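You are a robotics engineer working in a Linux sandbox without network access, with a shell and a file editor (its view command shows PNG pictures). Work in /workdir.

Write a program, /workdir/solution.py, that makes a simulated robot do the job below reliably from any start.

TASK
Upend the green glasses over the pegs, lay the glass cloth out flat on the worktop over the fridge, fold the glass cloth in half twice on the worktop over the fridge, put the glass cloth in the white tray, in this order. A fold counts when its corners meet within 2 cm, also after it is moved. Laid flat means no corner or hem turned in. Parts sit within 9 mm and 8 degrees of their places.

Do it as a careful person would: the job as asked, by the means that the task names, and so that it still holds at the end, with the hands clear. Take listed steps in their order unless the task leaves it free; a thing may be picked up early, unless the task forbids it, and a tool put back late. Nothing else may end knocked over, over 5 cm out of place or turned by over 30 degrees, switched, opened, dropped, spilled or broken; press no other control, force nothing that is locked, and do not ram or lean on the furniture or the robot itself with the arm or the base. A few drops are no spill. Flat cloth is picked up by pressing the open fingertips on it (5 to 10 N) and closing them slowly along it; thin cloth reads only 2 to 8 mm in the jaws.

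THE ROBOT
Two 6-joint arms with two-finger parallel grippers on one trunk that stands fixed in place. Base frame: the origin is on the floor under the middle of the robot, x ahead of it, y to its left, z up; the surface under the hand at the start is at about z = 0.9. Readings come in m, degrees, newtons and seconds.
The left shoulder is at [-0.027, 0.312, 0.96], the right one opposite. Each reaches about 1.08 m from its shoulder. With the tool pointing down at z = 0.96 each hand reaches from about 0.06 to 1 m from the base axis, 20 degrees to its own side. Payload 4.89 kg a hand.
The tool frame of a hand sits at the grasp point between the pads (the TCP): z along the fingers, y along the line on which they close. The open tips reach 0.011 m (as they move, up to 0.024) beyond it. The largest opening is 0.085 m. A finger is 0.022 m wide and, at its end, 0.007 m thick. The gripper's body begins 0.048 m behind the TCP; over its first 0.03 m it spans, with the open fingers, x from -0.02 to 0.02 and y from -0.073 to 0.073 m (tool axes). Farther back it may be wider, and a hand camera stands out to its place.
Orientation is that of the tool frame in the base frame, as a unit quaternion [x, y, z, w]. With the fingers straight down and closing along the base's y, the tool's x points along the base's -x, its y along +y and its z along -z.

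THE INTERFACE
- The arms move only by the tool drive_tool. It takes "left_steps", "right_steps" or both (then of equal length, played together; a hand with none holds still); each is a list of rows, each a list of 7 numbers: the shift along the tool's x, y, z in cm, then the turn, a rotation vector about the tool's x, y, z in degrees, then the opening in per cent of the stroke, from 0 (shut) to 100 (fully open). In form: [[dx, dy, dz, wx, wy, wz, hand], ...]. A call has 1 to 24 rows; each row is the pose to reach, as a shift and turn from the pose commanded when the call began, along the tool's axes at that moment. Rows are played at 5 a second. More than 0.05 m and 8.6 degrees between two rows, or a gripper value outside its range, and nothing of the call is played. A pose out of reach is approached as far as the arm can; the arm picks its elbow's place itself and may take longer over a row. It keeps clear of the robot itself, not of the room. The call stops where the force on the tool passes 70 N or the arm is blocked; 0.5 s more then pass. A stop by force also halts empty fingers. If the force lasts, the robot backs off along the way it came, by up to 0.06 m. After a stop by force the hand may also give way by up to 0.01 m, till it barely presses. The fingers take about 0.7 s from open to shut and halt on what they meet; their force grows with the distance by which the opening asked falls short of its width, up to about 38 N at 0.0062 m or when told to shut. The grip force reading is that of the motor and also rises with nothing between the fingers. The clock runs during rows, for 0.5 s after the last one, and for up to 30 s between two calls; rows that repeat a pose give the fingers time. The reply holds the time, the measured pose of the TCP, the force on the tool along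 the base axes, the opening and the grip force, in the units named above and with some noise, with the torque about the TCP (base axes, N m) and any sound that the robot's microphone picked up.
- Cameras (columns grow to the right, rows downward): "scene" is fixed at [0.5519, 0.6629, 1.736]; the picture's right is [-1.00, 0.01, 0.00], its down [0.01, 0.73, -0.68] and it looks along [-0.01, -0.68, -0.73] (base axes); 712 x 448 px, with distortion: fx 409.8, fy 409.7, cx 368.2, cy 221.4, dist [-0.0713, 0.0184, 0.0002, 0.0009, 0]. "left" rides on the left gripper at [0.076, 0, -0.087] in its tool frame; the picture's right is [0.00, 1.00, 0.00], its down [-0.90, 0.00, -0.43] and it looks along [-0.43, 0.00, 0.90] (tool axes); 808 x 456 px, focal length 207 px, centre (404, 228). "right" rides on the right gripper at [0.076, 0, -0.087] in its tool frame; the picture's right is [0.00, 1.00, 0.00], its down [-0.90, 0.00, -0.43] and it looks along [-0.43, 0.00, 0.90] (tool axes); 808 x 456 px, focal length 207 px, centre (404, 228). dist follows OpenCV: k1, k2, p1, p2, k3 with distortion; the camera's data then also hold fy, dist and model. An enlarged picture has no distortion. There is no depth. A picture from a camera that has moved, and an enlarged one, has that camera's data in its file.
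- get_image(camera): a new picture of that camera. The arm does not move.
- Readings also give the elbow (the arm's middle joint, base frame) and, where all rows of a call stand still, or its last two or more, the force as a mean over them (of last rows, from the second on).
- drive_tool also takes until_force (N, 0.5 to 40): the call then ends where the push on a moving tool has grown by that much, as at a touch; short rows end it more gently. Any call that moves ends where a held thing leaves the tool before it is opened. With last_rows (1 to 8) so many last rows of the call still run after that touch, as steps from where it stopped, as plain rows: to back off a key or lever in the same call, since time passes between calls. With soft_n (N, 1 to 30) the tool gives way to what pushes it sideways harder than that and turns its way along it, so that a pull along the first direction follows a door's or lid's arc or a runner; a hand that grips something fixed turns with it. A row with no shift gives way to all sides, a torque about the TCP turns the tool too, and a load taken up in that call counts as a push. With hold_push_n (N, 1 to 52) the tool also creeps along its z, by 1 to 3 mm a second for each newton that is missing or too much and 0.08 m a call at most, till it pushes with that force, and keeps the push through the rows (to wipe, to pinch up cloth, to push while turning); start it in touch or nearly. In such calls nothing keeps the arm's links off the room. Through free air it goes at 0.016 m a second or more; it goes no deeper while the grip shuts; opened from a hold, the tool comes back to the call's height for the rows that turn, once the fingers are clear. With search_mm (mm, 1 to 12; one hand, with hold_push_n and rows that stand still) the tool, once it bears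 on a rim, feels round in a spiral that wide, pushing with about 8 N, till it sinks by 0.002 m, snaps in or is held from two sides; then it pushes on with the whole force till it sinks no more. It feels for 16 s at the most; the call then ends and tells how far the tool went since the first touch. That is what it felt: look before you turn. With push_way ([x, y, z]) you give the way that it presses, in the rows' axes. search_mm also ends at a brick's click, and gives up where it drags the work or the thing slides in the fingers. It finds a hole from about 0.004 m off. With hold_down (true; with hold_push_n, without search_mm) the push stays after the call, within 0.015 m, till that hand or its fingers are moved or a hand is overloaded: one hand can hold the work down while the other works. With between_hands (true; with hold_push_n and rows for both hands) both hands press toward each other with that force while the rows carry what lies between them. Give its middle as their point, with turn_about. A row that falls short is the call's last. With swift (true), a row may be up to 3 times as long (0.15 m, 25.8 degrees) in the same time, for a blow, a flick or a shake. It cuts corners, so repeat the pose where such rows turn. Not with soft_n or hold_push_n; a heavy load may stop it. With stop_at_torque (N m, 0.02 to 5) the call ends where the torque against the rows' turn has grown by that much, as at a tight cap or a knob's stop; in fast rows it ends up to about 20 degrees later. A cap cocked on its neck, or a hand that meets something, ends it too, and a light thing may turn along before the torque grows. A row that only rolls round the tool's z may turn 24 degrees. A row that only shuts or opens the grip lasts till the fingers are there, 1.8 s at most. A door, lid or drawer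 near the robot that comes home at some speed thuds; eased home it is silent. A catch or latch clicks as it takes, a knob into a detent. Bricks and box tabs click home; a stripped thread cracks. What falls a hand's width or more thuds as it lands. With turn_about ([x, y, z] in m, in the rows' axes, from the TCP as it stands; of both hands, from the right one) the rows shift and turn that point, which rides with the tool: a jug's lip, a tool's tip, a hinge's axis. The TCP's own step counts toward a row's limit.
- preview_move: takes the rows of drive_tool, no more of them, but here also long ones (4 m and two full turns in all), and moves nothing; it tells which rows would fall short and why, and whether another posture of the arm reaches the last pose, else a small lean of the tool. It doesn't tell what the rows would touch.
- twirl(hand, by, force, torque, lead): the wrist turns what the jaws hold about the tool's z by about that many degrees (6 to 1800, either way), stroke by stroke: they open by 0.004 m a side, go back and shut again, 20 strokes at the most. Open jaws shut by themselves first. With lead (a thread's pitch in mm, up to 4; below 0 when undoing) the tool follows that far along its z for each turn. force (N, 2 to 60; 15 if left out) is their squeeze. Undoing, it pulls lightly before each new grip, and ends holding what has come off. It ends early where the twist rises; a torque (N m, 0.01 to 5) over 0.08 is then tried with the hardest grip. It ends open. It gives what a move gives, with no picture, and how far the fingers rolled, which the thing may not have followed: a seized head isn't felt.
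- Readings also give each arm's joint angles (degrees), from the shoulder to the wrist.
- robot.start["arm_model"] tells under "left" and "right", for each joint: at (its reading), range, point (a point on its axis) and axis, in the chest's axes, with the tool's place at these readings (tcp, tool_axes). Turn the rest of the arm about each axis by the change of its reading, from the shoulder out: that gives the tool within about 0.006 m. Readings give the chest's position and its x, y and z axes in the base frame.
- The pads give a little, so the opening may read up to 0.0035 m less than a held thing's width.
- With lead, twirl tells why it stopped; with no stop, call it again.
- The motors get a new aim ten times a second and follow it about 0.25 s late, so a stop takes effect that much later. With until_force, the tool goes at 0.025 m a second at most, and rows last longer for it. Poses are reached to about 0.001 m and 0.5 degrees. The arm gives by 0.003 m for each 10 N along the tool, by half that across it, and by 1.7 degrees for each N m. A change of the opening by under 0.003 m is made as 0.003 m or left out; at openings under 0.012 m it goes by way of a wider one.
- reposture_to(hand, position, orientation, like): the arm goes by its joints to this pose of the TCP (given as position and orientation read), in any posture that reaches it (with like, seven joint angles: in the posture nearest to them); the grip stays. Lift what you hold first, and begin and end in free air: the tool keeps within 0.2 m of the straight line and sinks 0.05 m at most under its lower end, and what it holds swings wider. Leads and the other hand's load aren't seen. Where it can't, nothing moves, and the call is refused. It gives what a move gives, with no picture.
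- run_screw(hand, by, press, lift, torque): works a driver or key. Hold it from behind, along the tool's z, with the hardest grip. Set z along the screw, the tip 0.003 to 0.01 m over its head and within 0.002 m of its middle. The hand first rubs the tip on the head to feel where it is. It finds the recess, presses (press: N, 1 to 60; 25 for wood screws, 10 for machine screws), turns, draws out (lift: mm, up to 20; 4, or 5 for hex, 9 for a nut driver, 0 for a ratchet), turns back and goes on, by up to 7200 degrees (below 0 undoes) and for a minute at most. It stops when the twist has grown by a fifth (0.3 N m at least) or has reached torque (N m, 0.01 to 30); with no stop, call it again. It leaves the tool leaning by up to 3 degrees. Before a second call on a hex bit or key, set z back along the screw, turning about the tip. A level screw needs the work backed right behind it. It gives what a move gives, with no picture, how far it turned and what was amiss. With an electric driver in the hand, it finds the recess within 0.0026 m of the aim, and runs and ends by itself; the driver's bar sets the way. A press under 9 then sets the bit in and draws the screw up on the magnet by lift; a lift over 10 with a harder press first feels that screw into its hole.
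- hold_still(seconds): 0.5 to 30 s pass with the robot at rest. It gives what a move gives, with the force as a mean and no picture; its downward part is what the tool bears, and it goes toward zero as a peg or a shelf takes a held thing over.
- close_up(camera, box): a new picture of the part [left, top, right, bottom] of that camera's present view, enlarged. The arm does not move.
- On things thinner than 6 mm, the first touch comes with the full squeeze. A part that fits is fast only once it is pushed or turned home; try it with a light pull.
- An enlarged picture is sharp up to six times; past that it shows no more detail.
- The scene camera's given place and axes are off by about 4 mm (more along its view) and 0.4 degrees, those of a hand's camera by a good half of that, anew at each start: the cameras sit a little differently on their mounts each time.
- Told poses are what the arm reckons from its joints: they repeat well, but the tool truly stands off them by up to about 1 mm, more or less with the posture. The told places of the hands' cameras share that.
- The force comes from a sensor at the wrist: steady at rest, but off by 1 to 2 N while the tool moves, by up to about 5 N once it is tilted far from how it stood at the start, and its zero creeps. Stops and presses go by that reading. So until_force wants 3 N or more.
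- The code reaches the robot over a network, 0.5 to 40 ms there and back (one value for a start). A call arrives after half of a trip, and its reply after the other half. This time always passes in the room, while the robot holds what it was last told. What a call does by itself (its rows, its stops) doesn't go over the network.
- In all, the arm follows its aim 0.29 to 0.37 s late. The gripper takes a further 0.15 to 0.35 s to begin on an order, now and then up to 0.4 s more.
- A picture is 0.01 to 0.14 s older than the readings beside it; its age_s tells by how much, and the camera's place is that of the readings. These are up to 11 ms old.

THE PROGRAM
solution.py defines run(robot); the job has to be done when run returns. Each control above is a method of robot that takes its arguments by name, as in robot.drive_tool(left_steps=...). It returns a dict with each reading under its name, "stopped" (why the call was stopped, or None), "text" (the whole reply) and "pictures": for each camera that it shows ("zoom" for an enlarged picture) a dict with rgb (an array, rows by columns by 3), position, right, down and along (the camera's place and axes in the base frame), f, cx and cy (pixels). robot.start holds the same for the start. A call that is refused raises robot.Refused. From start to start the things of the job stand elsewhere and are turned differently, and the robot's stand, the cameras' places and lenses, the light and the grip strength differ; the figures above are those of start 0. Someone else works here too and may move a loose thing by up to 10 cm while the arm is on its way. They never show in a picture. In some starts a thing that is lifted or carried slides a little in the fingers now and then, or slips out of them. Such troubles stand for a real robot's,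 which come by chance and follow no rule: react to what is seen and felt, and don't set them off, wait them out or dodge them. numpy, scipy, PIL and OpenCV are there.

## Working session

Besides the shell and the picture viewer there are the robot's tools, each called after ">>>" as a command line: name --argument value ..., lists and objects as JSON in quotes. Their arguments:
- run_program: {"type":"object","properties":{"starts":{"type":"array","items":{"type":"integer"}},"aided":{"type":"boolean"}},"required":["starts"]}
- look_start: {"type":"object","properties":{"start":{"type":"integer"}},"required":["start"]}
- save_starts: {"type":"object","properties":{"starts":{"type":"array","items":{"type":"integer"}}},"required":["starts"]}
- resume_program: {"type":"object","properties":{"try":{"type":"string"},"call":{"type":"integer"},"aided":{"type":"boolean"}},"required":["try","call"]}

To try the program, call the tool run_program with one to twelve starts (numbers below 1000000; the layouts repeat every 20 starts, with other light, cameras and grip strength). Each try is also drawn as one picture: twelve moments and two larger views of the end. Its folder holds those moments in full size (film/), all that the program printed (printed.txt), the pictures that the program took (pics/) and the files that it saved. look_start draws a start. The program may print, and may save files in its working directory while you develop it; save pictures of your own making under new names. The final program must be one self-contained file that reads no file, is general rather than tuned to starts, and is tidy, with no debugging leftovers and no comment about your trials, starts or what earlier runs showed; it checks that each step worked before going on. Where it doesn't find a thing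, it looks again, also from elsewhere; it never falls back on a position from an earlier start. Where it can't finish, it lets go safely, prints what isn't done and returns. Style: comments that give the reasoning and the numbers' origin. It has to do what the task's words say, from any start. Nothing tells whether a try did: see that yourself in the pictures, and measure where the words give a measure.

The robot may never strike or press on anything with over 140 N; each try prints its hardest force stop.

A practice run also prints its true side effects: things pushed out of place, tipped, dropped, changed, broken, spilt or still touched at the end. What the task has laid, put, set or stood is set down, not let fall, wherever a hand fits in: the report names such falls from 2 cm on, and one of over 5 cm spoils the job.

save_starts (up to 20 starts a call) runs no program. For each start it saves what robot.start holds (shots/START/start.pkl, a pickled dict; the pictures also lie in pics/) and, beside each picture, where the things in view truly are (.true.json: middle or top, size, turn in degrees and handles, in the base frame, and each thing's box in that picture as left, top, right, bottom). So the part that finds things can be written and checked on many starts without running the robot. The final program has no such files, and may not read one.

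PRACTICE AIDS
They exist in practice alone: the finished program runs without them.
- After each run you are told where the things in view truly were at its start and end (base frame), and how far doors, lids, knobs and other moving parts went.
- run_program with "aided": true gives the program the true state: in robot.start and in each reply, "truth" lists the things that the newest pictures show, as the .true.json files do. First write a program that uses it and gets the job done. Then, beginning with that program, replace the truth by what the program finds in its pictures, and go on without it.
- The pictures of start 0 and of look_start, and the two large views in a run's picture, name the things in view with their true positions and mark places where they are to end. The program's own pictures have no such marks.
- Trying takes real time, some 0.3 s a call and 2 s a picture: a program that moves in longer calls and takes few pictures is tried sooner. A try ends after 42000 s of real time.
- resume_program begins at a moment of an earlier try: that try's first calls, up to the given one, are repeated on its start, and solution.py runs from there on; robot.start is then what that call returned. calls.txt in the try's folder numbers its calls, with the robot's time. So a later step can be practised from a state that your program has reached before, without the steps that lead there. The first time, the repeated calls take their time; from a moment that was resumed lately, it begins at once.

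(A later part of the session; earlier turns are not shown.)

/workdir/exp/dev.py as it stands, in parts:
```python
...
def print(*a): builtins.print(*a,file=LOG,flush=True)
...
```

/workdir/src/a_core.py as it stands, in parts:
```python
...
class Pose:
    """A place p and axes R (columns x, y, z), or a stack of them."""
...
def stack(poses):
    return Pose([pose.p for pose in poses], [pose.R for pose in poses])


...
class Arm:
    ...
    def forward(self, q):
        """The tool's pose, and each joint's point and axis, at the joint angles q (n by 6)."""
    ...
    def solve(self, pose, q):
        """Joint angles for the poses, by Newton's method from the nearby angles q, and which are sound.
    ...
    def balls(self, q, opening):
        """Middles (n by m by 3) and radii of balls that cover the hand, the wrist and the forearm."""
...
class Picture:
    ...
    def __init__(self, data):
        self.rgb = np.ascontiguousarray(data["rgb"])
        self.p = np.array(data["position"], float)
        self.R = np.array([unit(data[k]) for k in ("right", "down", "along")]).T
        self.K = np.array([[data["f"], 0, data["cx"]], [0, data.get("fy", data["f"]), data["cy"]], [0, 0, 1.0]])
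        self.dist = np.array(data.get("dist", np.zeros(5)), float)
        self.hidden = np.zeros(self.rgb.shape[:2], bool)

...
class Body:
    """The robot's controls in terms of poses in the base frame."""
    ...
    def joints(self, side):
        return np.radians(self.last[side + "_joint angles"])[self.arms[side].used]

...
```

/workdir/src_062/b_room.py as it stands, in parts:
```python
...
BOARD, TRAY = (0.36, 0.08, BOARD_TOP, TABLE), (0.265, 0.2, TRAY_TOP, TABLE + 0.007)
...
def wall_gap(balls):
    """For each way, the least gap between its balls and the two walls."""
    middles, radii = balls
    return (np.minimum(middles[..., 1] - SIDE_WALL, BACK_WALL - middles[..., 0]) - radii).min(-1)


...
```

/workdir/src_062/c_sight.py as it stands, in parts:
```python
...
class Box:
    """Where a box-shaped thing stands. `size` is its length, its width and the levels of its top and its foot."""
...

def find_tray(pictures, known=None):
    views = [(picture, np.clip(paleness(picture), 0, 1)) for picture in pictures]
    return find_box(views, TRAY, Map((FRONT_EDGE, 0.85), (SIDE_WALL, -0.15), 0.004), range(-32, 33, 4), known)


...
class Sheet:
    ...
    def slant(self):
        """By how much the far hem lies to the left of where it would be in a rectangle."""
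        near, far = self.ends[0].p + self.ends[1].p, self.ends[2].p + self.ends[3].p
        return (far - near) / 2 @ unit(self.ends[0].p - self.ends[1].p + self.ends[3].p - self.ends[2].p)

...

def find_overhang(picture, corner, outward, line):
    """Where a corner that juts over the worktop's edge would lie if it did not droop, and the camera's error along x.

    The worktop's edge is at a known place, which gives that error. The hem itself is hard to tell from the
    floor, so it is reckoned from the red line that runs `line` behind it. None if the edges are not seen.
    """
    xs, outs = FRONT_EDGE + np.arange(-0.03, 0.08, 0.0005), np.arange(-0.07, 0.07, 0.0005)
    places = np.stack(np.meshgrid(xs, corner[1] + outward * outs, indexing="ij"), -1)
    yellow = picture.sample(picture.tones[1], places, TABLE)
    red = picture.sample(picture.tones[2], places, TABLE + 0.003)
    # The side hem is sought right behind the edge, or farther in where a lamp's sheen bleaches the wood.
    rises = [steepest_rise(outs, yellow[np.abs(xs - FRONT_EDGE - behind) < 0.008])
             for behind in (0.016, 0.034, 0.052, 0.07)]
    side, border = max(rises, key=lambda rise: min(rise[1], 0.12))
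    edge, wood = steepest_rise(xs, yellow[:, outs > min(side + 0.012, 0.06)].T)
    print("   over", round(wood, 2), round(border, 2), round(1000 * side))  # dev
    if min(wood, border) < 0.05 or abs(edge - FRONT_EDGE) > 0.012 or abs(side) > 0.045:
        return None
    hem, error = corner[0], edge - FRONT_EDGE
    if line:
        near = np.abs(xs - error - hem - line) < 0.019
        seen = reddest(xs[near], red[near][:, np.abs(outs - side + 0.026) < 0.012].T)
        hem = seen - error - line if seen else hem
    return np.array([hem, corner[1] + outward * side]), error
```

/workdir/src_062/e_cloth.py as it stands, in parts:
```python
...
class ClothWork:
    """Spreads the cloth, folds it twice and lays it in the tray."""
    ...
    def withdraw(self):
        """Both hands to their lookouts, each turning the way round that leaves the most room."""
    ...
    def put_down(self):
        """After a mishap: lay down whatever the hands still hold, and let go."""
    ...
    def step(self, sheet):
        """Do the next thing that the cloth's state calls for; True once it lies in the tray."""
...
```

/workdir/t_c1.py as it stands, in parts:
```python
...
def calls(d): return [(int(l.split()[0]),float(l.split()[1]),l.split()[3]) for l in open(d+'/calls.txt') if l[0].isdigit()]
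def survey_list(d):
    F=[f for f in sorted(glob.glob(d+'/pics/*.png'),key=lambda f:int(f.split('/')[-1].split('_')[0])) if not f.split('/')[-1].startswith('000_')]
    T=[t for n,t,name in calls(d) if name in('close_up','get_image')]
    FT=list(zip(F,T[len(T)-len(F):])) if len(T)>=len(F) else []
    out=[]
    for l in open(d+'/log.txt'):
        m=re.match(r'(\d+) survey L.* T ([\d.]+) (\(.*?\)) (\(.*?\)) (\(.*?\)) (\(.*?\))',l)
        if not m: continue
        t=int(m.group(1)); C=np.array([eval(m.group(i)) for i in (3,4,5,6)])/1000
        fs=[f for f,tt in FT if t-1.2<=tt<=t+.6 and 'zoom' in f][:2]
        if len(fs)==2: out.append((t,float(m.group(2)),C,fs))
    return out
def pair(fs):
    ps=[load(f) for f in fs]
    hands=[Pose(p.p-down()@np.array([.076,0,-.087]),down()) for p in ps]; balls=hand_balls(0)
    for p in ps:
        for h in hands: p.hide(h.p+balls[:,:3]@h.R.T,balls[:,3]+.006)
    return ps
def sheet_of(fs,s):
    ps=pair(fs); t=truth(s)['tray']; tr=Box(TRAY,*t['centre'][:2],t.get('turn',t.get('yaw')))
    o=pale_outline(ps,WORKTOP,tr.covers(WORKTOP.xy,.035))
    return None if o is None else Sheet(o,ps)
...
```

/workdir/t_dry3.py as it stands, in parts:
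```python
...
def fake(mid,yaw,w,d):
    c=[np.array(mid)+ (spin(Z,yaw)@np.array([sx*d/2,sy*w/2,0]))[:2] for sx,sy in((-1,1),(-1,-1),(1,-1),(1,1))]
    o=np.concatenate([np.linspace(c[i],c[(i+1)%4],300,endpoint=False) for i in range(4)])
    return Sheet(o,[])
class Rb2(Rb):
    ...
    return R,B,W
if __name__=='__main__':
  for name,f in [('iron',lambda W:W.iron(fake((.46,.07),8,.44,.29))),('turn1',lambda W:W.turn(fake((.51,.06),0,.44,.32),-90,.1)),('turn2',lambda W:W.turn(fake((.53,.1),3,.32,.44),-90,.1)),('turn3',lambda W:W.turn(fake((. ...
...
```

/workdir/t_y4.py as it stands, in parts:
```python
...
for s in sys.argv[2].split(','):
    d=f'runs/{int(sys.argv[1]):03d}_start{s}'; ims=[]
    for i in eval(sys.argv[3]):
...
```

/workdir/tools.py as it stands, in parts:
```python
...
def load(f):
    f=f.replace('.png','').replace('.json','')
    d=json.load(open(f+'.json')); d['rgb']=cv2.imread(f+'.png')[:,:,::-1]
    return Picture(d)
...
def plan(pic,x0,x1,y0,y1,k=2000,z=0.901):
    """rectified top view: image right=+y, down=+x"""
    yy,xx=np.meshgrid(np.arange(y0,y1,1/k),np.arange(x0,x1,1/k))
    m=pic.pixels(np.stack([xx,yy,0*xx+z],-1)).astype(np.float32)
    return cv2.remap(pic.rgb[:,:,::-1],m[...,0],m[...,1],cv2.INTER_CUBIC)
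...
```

```bash
cd /workdir; cat > t_el.py <<'E'
# dry run: the right elbow's way, call by call
from t_dry3 import *
ns['say']=print; ns['print']=lambda *a:None
ns['find_overhang']=lambda p,c,s,l:(c,0.0); ns['find_tray']=lambda p,k=None:k
import inspect
class Rb3(Rb2):
    loud=-.44
    def drive_tool(s,**k):
        rows=k.get('right_steps'); worst=None
        if rows:
            A=s.B.aim['right']; q=s.B.joints('right')[None]
            for r in map(np.array,rows):
                P=A@Pose(r[:3]/100,Rotation.from_rotvec(np.radians(r[3:6])).as_matrix()); q,ok=s.B.arms['right'].solve(stack([P]),q)
                e=s.B.arms['right'].forward(q)[1][0,2]; g=wall_gap(s.B.arms['right'].balls(q,.085))[0]
                if worst is None or e[1]<worst[0][1]: worst=(e,g,P,np.degrees(q[0]))
            if worst[0][1]<s.loud: print('   ',[f.function for f in inspect.stack()[2:6] if f.function not in('<module>',)],'elbow',worst[0].round(3),'gap',round(worst[1],3),'tcp',worst[2].p.round(3),worst[3].round())
        return Rb2.drive_tool(s,**k)
def mk(w=.002):
    R=Rb3(); B=R.B=Body(R); W=ClothWork(B,None,[]); W.withdraw(); B.look=lambda *a:None; W.sharpened=lambda c,p,r:c; W.stretch=lambda *a:None; R.least=1
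    W.curls_up=lambda s:False; W.lies_in_tray=lambda:True; B.look_at=lambda *a:None; B.width=lambda s:max(w if W.layers==1 else .004,B.last[s+'_width']); W.tray=Box(TRAY,.47,-.485,0); R.hold_still=lambda seconds:{}; return R,B,W
def flat_sheet():
    f=fake((.51,.06),0,.435,.305); f.is_flat=lambda n:True; f.red_line=lambda a:a; return f
if __name__=='__main__':
    print('doubled'); R,B,W=mk(.0025)
    try: W.step(flat_sheet())
    except Trouble as e: print(e); W.put_down(); W.withdraw()
    print('plain'); R,B,W=mk()
    for S in (fake((.5,.06),4,.43,.25),flat_sheet(),fake((.45,.02),0,.435,.155),fake((.54,.06),0,.155,.435),fake((.47,.06),0,.155,.218),fake((.45,-.03),0,.155,.218)):
        S.red_line=lambda a:a; W.just='draped'; W.withdraw(); print(W.layers,W.step(S))
E
python t_el.py 2>&1 | cut -c1-220
```

```text
doubled
    ['go', 'lift_off', 'shove', 'shove_hem'] elbow [-0.007 -0.441  1.379] gap 0.084 tcp [ 0.372 -0.142  0.995] [ 23.  -9. 121. 111.  90. -67.]
    ['go', 'jut', 'take_hem', 'fold'] elbow [-0.09  -0.472  1.354] gap 0.053 tcp [ 0.303 -0.18   0.991] [ 22. -22. 130. 108.  90. -68.]
    ['go', 'scoop', 'take_hem', 'fold'] elbow [-0.06  -0.506  1.358] gap 0.019 tcp [ 0.294 -0.152  0.971] [ 38. -20. 139. 132. 107. -52.]
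    ['go', 'scoop', 'take_hem', 'fold'] elbow [ 0.031 -0.443  1.383] gap 0.082 tcp [ 0.293 -0.134  0.913] [ 50.  -5. 146. 159. 122. -43.]
    ['go', 'scoop', 'take_hem', 'fold'] elbow [-0.018 -0.475  1.374] gap 0.05 tcp [ 0.323 -0.179  0.937] [ 39. -13. 149. 159. 118. -54.]
    ['scoop', 'take_hem', 'fold', 'step'] elbow [-0.022 -0.491  1.371] gap 0.034 tcp [ 0.285 -0.177  0.928] [ 45. -15. 151. 157. 120. -48.]
    ['go', 'carry', 'take_hem', 'fold'] elbow [-0.059 -0.505  1.359] gap 0.02 tcp [ 0.294 -0.177  0.95 ] [ 39. -20. 144. 139. 112. -53.]
    ['slip_out', 'fold', 'step'] elbow [-0.059 -0.488  1.362] gap 0.037 tcp [ 0.325 -0.177  0.968] [ 33. -19. 138. 132. 107. -58.]
    ['go', 'slip_out', 'fold', 'step'] elbow [-0.073 -0.508  1.354] gap 0.017 tcp [ 0.295 -0.177  0.968] [ 36. -22. 139. 129. 108. -55.]
    ['go', 'slip_out', 'fold', 'step'] elbow [-0.102 -0.528  1.338] gap -0.003 tcp [ 0.295 -0.177  1.048] [ 36. -27. 130. 114. 108. -55.]
a corner is doubled over in the jaws
    ['jaws', 'put_down'] elbow [-0.102 -0.528  1.338] gap -0.003 tcp [ 0.295 -0.177  1.048] [ 36. -27. 130. 114. 108. -55.]
    ['go', 'withdraw'] elbow [-0.102 -0.528  1.338] gap -0.003 tcp [ 0.295 -0.177  1.048] [ 36. -27. 130. 114. 108. -55.]
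plain
1 False
    ['go', 'lift_off', 'shove', 'shove_hem'] elbow [-0.007 -0.441  1.379] gap 0.084 tcp [ 0.372 -0.142  0.995] [ 23.  -9. 121. 111.  90. -67.]
    ['go', 'jut', 'take_hem', 'fold'] elbow [-0.09  -0.472  1.354] gap 0.053 tcp [ 0.303 -0.18   0.991] [ 22. -22. 130. 108.  90. -68.]
    ['go', 'scoop', 'take_hem', 'fold'] elbow [-0.06  -0.506  1.358] gap 0.019 tcp [ 0.294 -0.152  0.971] [ 38. -20. 139. 132. 107. -52.]
    ['go', 'scoop', 'take_hem', 'fold'] elbow [ 0.031 -0.443  1.383] gap 0.082 tcp [ 0.293 -0.134  0.913] [ 50.  -5. 146. 159. 122. -43.]
    ['go', 'scoop', 'take_hem', 'fold'] elbow [-0.018 -0.475  1.374] gap 0.05 tcp [ 0.323 -0.179  0.937] [ 39. -13. 149. 159. 118. -54.]
    ['scoop', 'take_hem', 'fold', 'step'] elbow [-0.022 -0.491  1.371] gap 0.034 tcp [ 0.285 -0.177  0.928] [ 45. -15. 151. 157. 120. -48.]
    ['go', 'carry', 'take_hem', 'fold'] elbow [-0.059 -0.505  1.359] gap 0.02 tcp [ 0.294 -0.177  0.95 ] [ 39. -20. 144. 139. 112. -53.]
    ['go', 'carry', 'fold', 'step'] elbow [-0.092 -0.513  1.346] gap 0.012 tcp [ 0.254 -0.177  0.995] [ 34. -25. 131. 106.  99. -56.]
    ['go', 'carry', 'fold', 'step'] elbow [-0.089 -0.507  1.348] gap 0.018 tcp [ 0.269 -0.177  1.004] [ 33. -24. 130. 106. 100. -57.]
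1 False
2 False
    ['go', 'jut', 'take_hem', 'fold'] elbow [-0.028 -0.457  1.374] gap 0.068 tcp [ 0.348 -0.091  1.055] [ 27. -13. 116. 108.  83. -49.]
    ['go', 'scoop', 'take_hem', 'fold'] elbow [ 0.029 -0.441  1.383] gap 0.084 tcp [0.297 0.002 0.978] [ 45.  -5. 127. 140.  91. -46.]
    ['go', 'carry', 'fold', 'step'] elbow [-0.01  -0.499  1.371] gap 0.026 tcp [ 0.197 -0.     1.031] [ 52. -14. 123. 121.  87. -38.]
    ['go', 'carry', 'fold', 'step'] elbow [-0.011 -0.496  1.372] gap 0.029 tcp [ 0.211 -0.     1.04 ] [ 51. -14. 122. 120.  87. -39.]
2 False
4 False
    ['go', 'jut', 'take_hem', 'put_in_tray'] elbow [-0.041 -0.467  1.37 ] gap 0.058 tcp [ 0.314 -0.13   1.007] [ 28. -15. 123. 108.  90. -58.]
    ['go', 'scoop', 'take_hem', 'put_in_tray'] elbow [-0.028 -0.497  1.368] gap 0.028 tcp [ 0.291 -0.116  0.965] [ 45. -16. 141. 146. 109. -49.]
    ['go', 'scoop', 'take_hem', 'put_in_tray'] elbow [ 0.031 -0.442  1.383] gap 0.083 tcp [ 0.293 -0.116  0.913] [ 48.  -5. 148. 168. 115. -48.]
    ['go', 'scoop', 'take_hem', 'put_in_tray'] elbow [ 0.018 -0.451  1.382] gap 0.074 tcp [ 0.323 -0.116  0.937] [ 44.  -7. 145. 165. 113. -52.]
    ['scoop', 'take_hem', 'put_in_tray', 'step'] elbow [ 0.014 -0.462  1.38 ] gap 0.063 tcp [ 0.289 -0.116  0.93 ] [ 49.  -8. 147. 163. 115. -47.]
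    ['go', 'carry', 'take_hem', 'put_in_tray'] elbow [-0.032 -0.487  1.369] gap 0.038 tcp [ 0.301 -0.116  0.963] [ 40. -16. 137. 137. 103. -52.]
    ['go', 'carry', 'put_in_tray', 'step'] elbow [-0.047 -0.49   1.365] gap 0.035 tcp [ 0.319 -0.116  1.008] [ 36. -18. 130. 127. 100. -55.]
    ['go', 'carry', 'put_in_tray', 'step'] elbow [-0.031 -0.447  1.374] gap 0.078 tcp [ 0.448 -0.17   1.182] [ 21. -13. 101. 102.  99. -69.]
4 True
```

```bash
cd /workdir; cat > t_cn.py <<'E'
# pictures of a run by call number
from t_c1 import *
def by_call(d):
    F=[f for f in sorted(glob.glob(d+'/pics/*.png'),key=lambda f:int(f.split('/')[-1].split('_')[0])) if not f.split('/')[-1].startswith('000_')]
    T=[(n,t) for n,t,name in calls(d) if name in('close_up','get_image')]
    assert len(F)==len(T),(len(F),len(T))
    return [(n,t,f) for (n,t),f in zip(T,F)]
def surveys_of(d):
    P=by_call(d); out=[]
    for (n,t,f),(m,u,g) in zip(P,P[1:]):
        if m==n+1 and 'zoom' in f and 'zoom' in g:
            a=json.load(open(f[:-4]+'.json'))['position']; b=json.load(open(g[:-4]+'.json'))['position']
            if a[2]>1.3 and b[2]>1.29 and abs(a[1]-.21)<.02: out.append((n,t,[f,g]))
    return out
def top(fs,k=400):
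    a,b=pair(fs); im=np.hstack([plan(b,.27,.8,-.3,0,k=k),plan(a,.27,.8,0,.4,k=k)])
    return np.clip(im*(150/np.percentile(im,95)*1.35),0,255).astype(np.uint8)
def grid(ims,w=1400):
    n=max(1,w//ims[0].shape[1]); ims=ims+[ims[0]*0]*(-len(ims)%n)
    return np.vstack([np.hstack(ims[i:i+n]) for i in range(0,len(ims),n)])
if __name__=='__main__':
    ims=[]
    for s in eval(sys.argv[2]):
        d=glob.glob(f'runs/{int(sys.argv[1]):03d}_start{s}')[0]
        for i,(n,t,fs) in enumerate(surveys_of(d)):
            if i not in eval(sys.argv[3]): continue
            im=top(fs); S=sheet_of(fs,s); cv2.putText(im,f"{s} c{n} {t:.0f}s",(3,14),0,.5,(0,255,255),1); ims.append(im)
            if S: sys.stderr.write(f"{s} c{n} {t:.0f} {S.share:.3f} {np.round(S.sides*1000)} n{len(S.corners)} slant {S.slant()*1000:.0f}\n")
    cv2.imwrite('v/a.png',grid(ims))
E
python t_cn.py 62 "(146,)" "range(2,27)"
```

```text
146 c198 397 0.691 [420. 230. 432. 219.] n3 slant -4
146 c207 417 0.933 [427. 303. 429. 281.] n3 slant 2
146 c214 433 0.927 [302. 433. 275. 426.] n4 slant -3
146 c222 450 0.922 [435. 272. 431. 301.] n4 slant 6
146 c232 474 0.953 [436. 304. 426. 301.] n4 slant 13
146 c240 489 0.967 [440. 307. 430. 303.] n4 slant 9
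146 c247 503 0.967 [439. 309. 431. 306.] n4 slant 5
146 c278 557 0.872 [438. 284. 435. 274.] n2 slant 11
146 c286 572 0.951 [434. 302. 432. 292.] n3 slant 8
146 c293 585 0.957 [436. 301. 433. 305.] n4 slant 4
146 c302 608 0.955 [437. 299. 428. 305.] n4 slant 7
146 c310 622 0.964 [438. 303. 430. 307.] n4 slant 4
146 c344 680 0.862 [436. 277. 435. 275.] n3 slant 11
146 c351 693 0.946 [432. 298. 432. 296.] n3 slant 11
146 c382 753 0.713 [436. 217. 438. 232.] n3 slant -6
146 c391 775 0.940 [430. 308. 417. 308.] n4 slant -12
146 c399 789 0.954 [432. 308. 424. 308.] n4 slant -9
146 c406 804 0.962 [434. 307. 432. 308.] n4 slant -7
146 c434 848 0.495 [437. 154. 445. 155.] n4 slant 8
146 c442 864 0.489 [156. 443. 157. 438.] n4 slant -13
146 c471 912 0.255 [159. 222. 154. 217.] n3 slant 14
146 c481 933 0.254 [159. 213. 159. 221.] n2 slant 13
```

View /workdir/v/a.png

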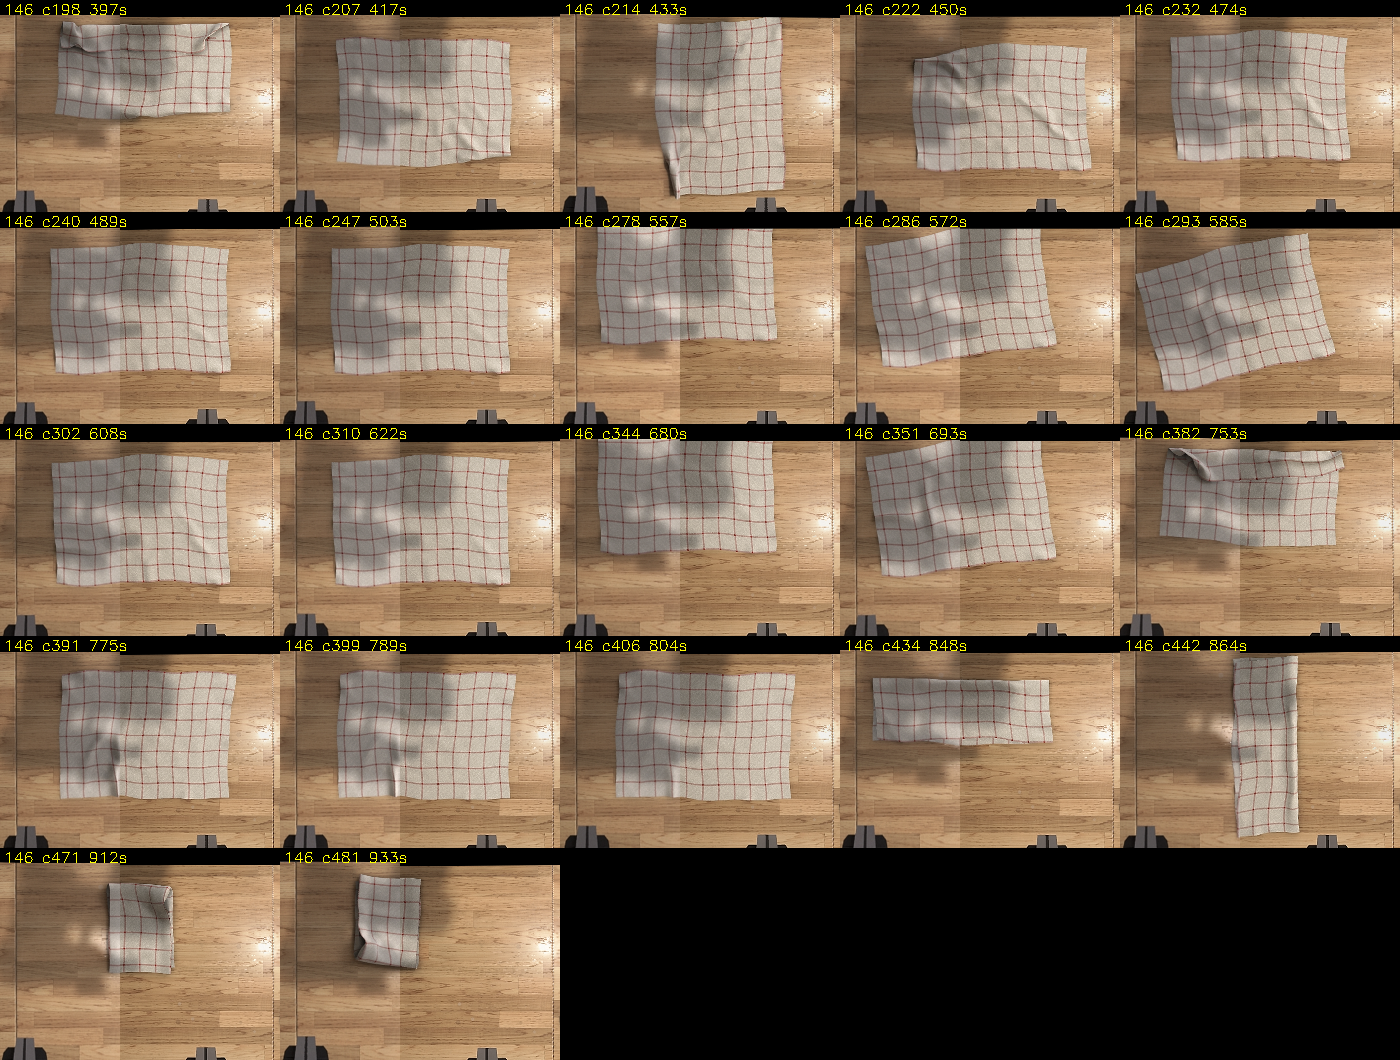

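```bash
cd /workdir && wc -l src/*.py && cat src/d_glass.py
```

```text
   364 src/a_core.py
    79 src/b_room.py
   455 src/c_sight.py
   282 src/d_glass.py
   714 src/e_cloth.py
    22 src/f_run.py
  1916 total


# One hand cannot upend a glass between its neighbours and the wall. So the right hand lifts it by its
# top, the left one takes its middle here and rolls it over, and the right one takes it back by its foot.
# At this height the turning glass and both hands pass over any glass that still stands.
MEETING = Pose([0.55, -0.02, 1.125], down(-70, 52))
UPWARD = -MEETING.R[:, 0]
MEETING_AXES = np.array([MEETING.R[:, 1], np.cross(UPWARD, MEETING.R[:, 1]), UPWARD]).T
# From the first two places the right hand's camera sees every rim from nearly above, and the whole board.
# The other two are for a second look.
GLASS_LOOKOUTS = ((0.63, -0.19, 1.23), (0.73, -0.41, 1.21)), ((0.76, -0.2, 1.21), (0.57, -0.38, 1.23))
# Open worktop that both hands reach, for laying down a fallen glass; and where a hand waits while the other works.
CLEARING = np.array([0.52, 0.1])
WAITING = {"left": Pose([0.45, 0.42, 1.22], down()), "right": Pose([0.45, -0.42, 1.22], down())}
LEFT_WAY_IN = Pose([0.45, 0.2, 1.22], down(-30, 20))
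# 10 mm under the glass's width gives the full squeeze, and little to undo if nothing is there.
GRIP_OPENING = 0.038


def meeting(lean, off=0.0):
    """The right hand at the upper end of the glass whose middle is at the meeting place, or `off` it."""
    return Pose(MEETING.p + UPWARD * (GLASS_HEIGHT / 2 - GRIP_DEPTH + off), MEETING_AXES @ down(0, lean))


def rolled(degrees):
    return Pose(MEETING.p, MEETING.R @ spin(Z, -degrees))


def astride(xy, yaw):
    """The way down onto the middle of a lying glass; the fingertips end 4 mm over the worktop."""
    return [Pose(at(xy, z), down(yaw)) for z in (CARRY, TABLE + 0.11, TABLE + GLASS_RADIUS + 0.002)]


class GlassWork:
    """Upends the glasses over the pegs."""

    def __init__(self, body):
        self.body, self.board, self.lean, self.vacant = body, None, 0.0, HUB[:2]
        self.filled, self.standing, self.lying, self.missed, self.count = [], [], None, [], 0
        self.hub_joints = body.arms["right"].solve(stack([Pose(HUB, down())]), body.joints("right")[None])[0][0]

    @functools.cache
    def approaches(self, post, opening, leans=LEANS):
        return Approaches(self.body.arms["right"], self.hub_joints, post, post[2], opening, leans)

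    @staticmethod
    def post(xy, level):
        """A glass as (x, y, top), rounded to 4 mm so that the ways worked out for it serve after the next look."""
        return (*np.round(xy / 0.004) * 0.004, level + GLASS_HEIGHT)

    def upended(self):
        return [self.post(self.board.peg(j), BOARD_TOP) for j in self.filled]

    def upright(self):
        return [self.post(xy, TABLE) for xy in self.standing] + self.upended()

    def holds(self, side):
        return GRIP_OPENING + 0.003 < self.body.width(side) < 2 * GLASS_RADIUS + 0.006

    def check_hold(self, side):
        if not self.holds(side):
            raise Trouble("the %s hand holds no glass" % side)

    def grip(self, side):
        self.body.jaws(4, **{side: GRIP_OPENING})
        self.check_hold(side)

    def survey(self):
        """Find the board and the glasses, and see that those put on the pegs are there."""
        body, pictures, self.lying = self.body, [], None
        body.opening["right"] = 0.0
        for lookouts in GLASS_LOOKOUTS:
            for lookout in sorted(lookouts, key=lambda lookout: norm(lookout - body.aim["right"].p)):
                body.go(right=Pose(lookout, down()))
                pictures.append(body.look("right", [144, 0, 664, 294]))
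                dev_glass(body, "survey")  # dev
            self.board = find_board(pictures, self.board)
            if self.board is not None:
                self.standing = find_glasses(pictures, self.board)
                self.filled = [j for j in self.filled if not seen_bare(pictures, self.board.peg(j))]
                self.count = max(self.count, len(self.standing) + len(self.filled))
                print("   seen", mm(self.board.middle), round(self.board.yaw, 1), *map(mm, self.standing), self.filled)  # dev
                if len(self.standing) + len(self.filled) >= len(PEG_STEPS):
                    return
        if self.board is None:
            raise Trouble("the peg board is not in sight")
        self.lying = find_lying(pictures, self.upright())
        self.count = max(self.count, len(self.upright()) + (self.lying is not None))

    def take(self, xy, yaw):
        """Lift a glass by its top, looking twice on the way down in case it has been moved."""
        body, R = self.body, down(yaw, self.lean)
        body.opening["right"] = TAKE_OPENING
        for height in (CARRY, TABLE + GLASS_HEIGHT + 0.05):
            body.go(right=Pose(at(xy, height), R))
            seen = find_rim(body.look("right"), xy)
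            dev_glass(body, "hover")  # dev
            # If two surveys in a row find it at the same place, it is the near look that errs.
            if seen is None and all(norm(xy - place) > 0.006 for place in self.missed):
                self.missed.append(xy)
                raise Trouble("the glass is no longer where it stood")
            # From low down a leaning hand sees the rim too flatly to place it better.
            xy = seen if height == CARRY and seen is not None else xy
        on = Pose(at(xy, TABLE + GLASS_HEIGHT - GRIP_DEPTH), R)
        if body.play(body.tracks({"right": [on]}, 0.01), until_force=6):
            raise Trouble("the fingers met something above the glass")
        self.grip("right")
        body.go(right=[on.shifted(0.02 * Z), Pose(at(xy, CARRY), R), Pose(HUB, down(0, self.lean))])
        self.check_hold("right")

    def turn_over(self, new_lean):
        body, lean = self.body, self.lean
        body.go(right=[meeting(lean, 0.03), meeting(lean)])
        body.go(step=0.025, left=MEETING)
        self.grip("left")
        body.jaws(right=TAKE_OPENING)
        body.go(right=[meeting(lean, 0.09), meeting(new_lean, 0.09)])
        body.go(turn=15, left=[rolled(90), rolled(180)])
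        self.take_over(180, new_lean)

    def take_over(self, roll, lean):
        """The right hand takes the glass by its foot from the left one."""
        body = self.body
        self.check_hold("left")
        body.look("right"); dev_glass(body, "rolled")  # dev
        body.go(step=0.02, right=meeting(lean))
        self.grip("right")
        self.lean = lean
        body.jaws(left=TAKE_OPENING)
        body.go(left=rolled(roll).back(0.12))
        body.go(turn=15, left=[rolled(roll / 2).back(0.12), MEETING.back(0.12)])
        body.go(right=meeting(lean, 0.03))

    def lay_down(self, side, yaw):
        """Lay a glass that is held by its middle in the clearing."""
        body, way = self.body, astride(CLEARING, yaw)
        body.go(**{side: way[:2]})
        body.play(body.tracks({side: [way[2].shifted(-0.004 * Z)]}, 0.005), until_force=5)
        body.jaws(**{side: TAKE_OPENING})
        body.go(**{side: way[0]})

    def pick_up(self):
        """Take a fallen glass by its middle; False if neither hand has room there.

        The left hand then holds it as it does in turning one over. What only the right hand reaches is laid out for it.
        """
        body, (xy, foot) = self.body, self.lying
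        posts = self.upright() + [(*self.board.peg(j), PEG_TOP) for j in range(len(PEG_STEPS))]
        for (side, usual), flip in itertools.product((("left", 20), ("right", -20)), (0, 180)):
            yaw, other = wrapped(foot + flip), SIDES[side == "left"]
            ways = {side: [body.aim[side], Pose(at(xy, CARRY), down(usual)), *astride(xy, yaw)],
                    other: [WAITING[other]]}
            if abs(yaw - usual) < 130 and body.room(ways, LEAVE_OPENING, posts) > 0.003:
                break
        else:
            return False
        say("   picks up with", side, mm(xy), round(foot))  # dev
        body.opening.update(left=TAKE_OPENING, right=TAKE_OPENING)
        body.go(**{other: WAITING[other]})
        body.opening[side] = LEAVE_OPENING + 0.004
        body.go(**{side: ways[side][1:4]})
        seen = find_lying([body.look(side)], self.upright())
        dev_glass(body, "astride")  # dev
        if seen is None or norm(seen[0] - xy) > 0.02:
            raise Trouble("the fallen glass has rolled away")
        # From close by, the glass's place across its axis is known best; the jaws square it up.
        way = astride(xy + cross(heading(yaw), seen[0] - xy) * heading(yaw + 90)[:2], yaw)
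        body.go(**{side: way[1]})
        body.play(body.tracks({side: way[2:]}, 0.01), until_force=6)
        if body.fingertips(side)[2] > TABLE + 0.02:
            raise Trouble("the fingers met something beside the fallen glass")
        self.grip(side)
        body.go(**{side: [way[0], Pose(at(xy, CARRY), down(usual))]})
        self.check_hold(side)
        if side == "right":
            self.lay_down(side, usual)
            body.go(right=Pose(HUB, down()))
            body.go(left=[LEFT_WAY_IN, MEETING.back(0.12)])
            return True
        free = {j: self.post(self.board.peg(j), BOARD_TOP) for j in range(len(PEG_STEPS)) if j not in self.filled}
        (*_, lean), peg = max((self.approaches(free[j], LEAVE_OPENING).best(self.upright()), j) for j in free)
        body.go(left=[rolled(90).back(0.06), rolled(flip).back(0.06), rolled(flip)])
        body.go(right=[Pose(HUB + (0, -0.1, 0.05), down(0, lean)), meeting(lean, 0.09)])
        self.take_over(flip, lean)
        self.put(peg)
        return True

    def hover(self, xy, level):
        """Carry the held glass over a place, with the hand turned so that it will have room down there."""
        yaw = self.approaches(self.post(xy, level), LEAVE_OPENING, (self.lean,)).best(self.upright())[2]
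        self.body.go(right=Pose(at(xy, CARRY), down(yaw, self.lean)))
        self.check_hold("right")

    def set_down(self, level, leeway=0.03):
        """Lower the held glass till it touches; let go only if it then stands on this level.

        It may have slid up to 3 cm in the fingers; a touch above that is a peg's head.
        """
        body, over, seat = self.body, self.body.aim["right"], level + GLASS_HEIGHT - GRIP_DEPTH
        touched = body.play(body.tracks({"right": [Pose(at(over.p, seat - 0.03), over.R)]}, 0.005), until_force=5)
        print("   seat", round(1000 * (body.pose("right").p[2] - seat)), body.force("right"), bool(touched))  # dev
        self.check_hold("right")
        stands = bool(touched) and body.pose("right").p[2] < seat + leeway
        if stands:
            body.jaws(right=LEAVE_OPENING)
        body.go(right=over)
        return stands

    def put(self, peg):
        """Set the glass over a peg, looking on the way in case the board has been moved."""
        body = self.body
        for _ in range(4):
            body.go(right=Pose(HUB, down(0, self.lean)))
            board, pictures = self.board, [body.look("right")]
            dev_glass(body, "hub")  # dev
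            self.hover(board.peg(peg), BOARD_TOP)
            self.board = find_board(pictures + [body.look("right")], board)
            dev_glass(body, "over peg")  # dev
            if self.board is board and self.set_down(BOARD_TOP):
                self.filled.append(peg)
                return
        raise Trouble("the glass does not go over its peg")

    def recover(self):
        """After a mishap: get both hands clear, and put a glass that is still held back on the worktop."""
        body = self.body
        body.note(body.robot.hold_still(seconds=0.5))
        held = [side for side in SIDES if body.opening[side] == GRIP_OPENING and self.holds(side)]
        if "right" not in held:
            body.jaws(right=TAKE_OPENING)
            body.go(right=Pose(at(body.aim["right"].p, CARRY), body.aim["right"].R))
            body.go(right=WAITING["right"])
        if held == ["left"]:
            body.go(left=Pose(at(body.aim["left"].p, CARRY), body.aim["left"].R))
            self.lay_down("left", 20)
        body.jaws(left=TAKE_OPENING)
        if norm(body.aim["left"].p - MEETING.p) < 0.1:
            body.go(left=body.aim["left"].back(0.12))
        body.go(left=[Pose(at(body.aim["left"].p, max(CARRY, body.aim["left"].p[2])), body.aim["left"].R),
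                      rolled(90).back(0.12), MEETING.back(0.12)])
        if "right" in held:
            body.go(right=[Pose(at(body.aim["right"].p, CARRY), body.aim["right"].R), Pose(HUB, down(0, self.lean))])
            self.hover(self.vacant, TABLE)
            if not self.set_down(TABLE, GLASS_HEIGHT / 2):
                raise Trouble("the glass cannot be set down")

    def upend_one(self):
        free = [j for j in range(len(PEG_STEPS)) if j not in self.filled]
        glasses = [self.post(xy, TABLE) for xy in self.standing]
        pegs = [self.post(self.board.peg(j), BOARD_TOP) for j in free]
        takes = [self.approaches(post, TAKE_OPENING) for post in glasses]
        puts = [self.approaches(post, LEAVE_OPENING) for post in pegs]
        i, j = plan_order(takes, puts, glasses, pegs, self.upended())
        others = glasses[:i] + glasses[i + 1:] + self.upended()
        (yaw, lean), new_lean = takes[i].best(others)[2:], puts[j].best(others)[3]
        print("glass", mm(self.standing[i]), round(takes[i].best(others)[1], 3), yaw, lean, "peg", free[j], np.array(puts[j].best(others)[1:]))  # dev
        self.vacant, self.lean = self.standing.pop(i), lean
        self.take(self.vacant, yaw)
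        self.turn_over(new_lean)
        self.put(free[j])

    def upend_all(self):
        body = self.body
        body.opening["left"] = TAKE_OPENING
        body.go(left=[LEFT_WAY_IN, MEETING.back(0.12)])
        for _ in range(20):
            self.survey()
            if len(self.filled) == len(PEG_STEPS):
                break
            try:
                if self.lying is not None and self.pick_up():
                    continue
                if not self.standing:
                    break
                self.upend_one()
            except Trouble as trouble:
                print("Going on with the glasses, though %s." % trouble)
                say("glass:", str(trouble)[:60])  # dev
                self.recover()
        if not self.filled or len(self.filled) < min(self.count, len(PEG_STEPS)):
            raise Trouble("%d of %d glasses are on the pegs" % (len(self.filled), self.count))
        body.go(left=[LEFT_WAY_IN, LOOKOUTS["left"]])
```

```bash
cd /workdir && ls runs/062_start139/ && cat runs/062_start139/printed.txt | head -40 && head -120 runs/062_start139/calls.txt | cut -c1-160
```

```text
calls.txt
film
film.png
pics
printed.txt
solution.py
Going on with the glasses, though the right hand holds no glass.
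Going on with the glasses, though the fallen glass has rolled away.
Going on with the glasses, though the fallen glass has rolled away.
Going on with the glasses, though the fallen glass has rolled away.
Going on with the glasses, though the fallen glass has rolled away.
Going on with the glasses, though the fallen glass has rolled away.
Going on with the glasses, though the fallen glass has rolled away.
Going on with the glasses, though the fallen glass has rolled away.
Going on with the glasses, though the fallen glass has rolled away.
Going on with the glasses, though the fallen glass has rolled away.
Going on with the glasses, though the fallen glass has rolled away.
Going on with the glasses, though the fallen glass has rolled away.
Going on with the glasses, though the fallen glass has rolled away.
Going on with the glasses, though the fallen glass has rolled away.
Going on with the glasses, though the fallen glass has rolled away.
Going on with the glasses, though the fallen glass has rolled away.
Stopped, as 3 of 5 glasses are on the pegs. Not done: upending the glasses; laying the cloth flat and folding it; the second fold; putting the cloth in the tray.
1 3.3 s drive_tool
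2 5.8 s drive_tool
3 5.8 s close_up
4 8.1 s drive_tool
5 8.1 s close_up
6 12.0 s drive_tool
7 12.0 s get_image
8 13.5 s drive_tool
9 13.6 s get_image
10 17.1 s drive_tool
11 19.8 s drive_tool
12 21.6 s drive_tool
13 23.0 s drive_tool
14 24.1 s hold_still
15 25.9 s drive_tool
16 27.0 s drive_tool
17 29.5 s drive_tool
18 30.8 s drive_tool
19 36.2 s drive_tool
20 37.3 s drive_tool
21 40.0 s drive_tool
22 40.0 s close_up
23 42.3 s drive_tool
24 42.3 s close_up
25 44.8 s drive_tool
26 44.8 s close_up
27 47.1 s drive_tool
28 47.1 s close_up
29 51.4 s drive_tool
30 51.4 s get_image
31 53.0 s drive_tool
32 53.0 s get_image
33 56.6 s drive_tool
34 58.7 s drive_tool
35 62.2 s drive_tool
36 64.4 s drive_tool
37 66.3 s drive_tool
38 68.6 s drive_tool
39 70.5 s drive_tool
40 72.3 s drive_tool
41 75.6 s drive_tool
42 77.5 s drive_tool
43 79.6 s drive_tool
44 81.5 s drive_tool
45 82.9 s drive_tool
46 86.2 s drive_tool
47 87.3 s drive_tool
48 89.3 s drive_tool
49 89.4 s get_image
50 92.1 s drive_tool
51 92.1 s get_image
52 98.0 s drive_tool
53 100.7 s drive_tool
54 102.4 s drive_tool
55 104.0 s drive_tool
56 105.5 s drive_tool
57 105.6 s close_up
58 107.9 s drive_tool
59 107.9 s close_up
60 110.4 s drive_tool
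61 110.4 s close_up
62 112.7 s drive_tool
63 112.8 s close_up
64 116.0 s drive_tool
65 116.0 s get_image
66 117.6 s drive_tool
67 117.6 s get_image
68 121.2 s drive_tool
69 123.9 s drive_tool
70 127.0 s drive_tool
71 129.2 s drive_tool
72 131.1 s drive_tool
73 133.4 s drive_tool
74 135.3 s drive_tool
75 137.1 s drive_tool
76 140.4 s drive_tool
77 142.3 s drive_tool
78 145.0 s drive_tool
79 146.9 s drive_tool
80 148.4 s drive_tool
81 151.6 s drive_tool
82 152.7 s drive_tool
83 154.8 s drive_tool
84 154.8 s get_image
85 157.9 s drive_tool
86 158.0 s get_image
87 163.8 s drive_tool
88 166.5 s drive_tool
89 168.4 s drive_tool
90 170.1 s drive_tool
91 173.1 s drive_tool
92 173.2 s close_up
93 175.5 s drive_tool
94 175.5 s close_up
95 177.9 s drive_tool
96 178.0 s close_up
97 180.2 s drive_tool
98 180.3 s close_up
99 183.8 s drive_tool
100 183.8 s get_image
101 185.3 s drive_tool
102 185.4 s get_image
103 188.9 s drive_tool
104 191.0 s drive_tool
105 193.9 s drive_tool
106 196.2 s drive_tool
107 198.1 s drive_tool
108 200.6 s drive_tool
109 202.4 s drive_tool
110 204.1 s drive_tool
111 207.4 s drive_tool
112 209.3 s drive_tool
113 211.3 s drive_tool
114 213.0 s drive_tool
115 214.5 s drive_tool
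116 217.8 s drive_tool
117 218.8 s drive_tool
118 220.9 s drive_tool
119 221.0 s get_image
120 223.3 s drive_tool
```

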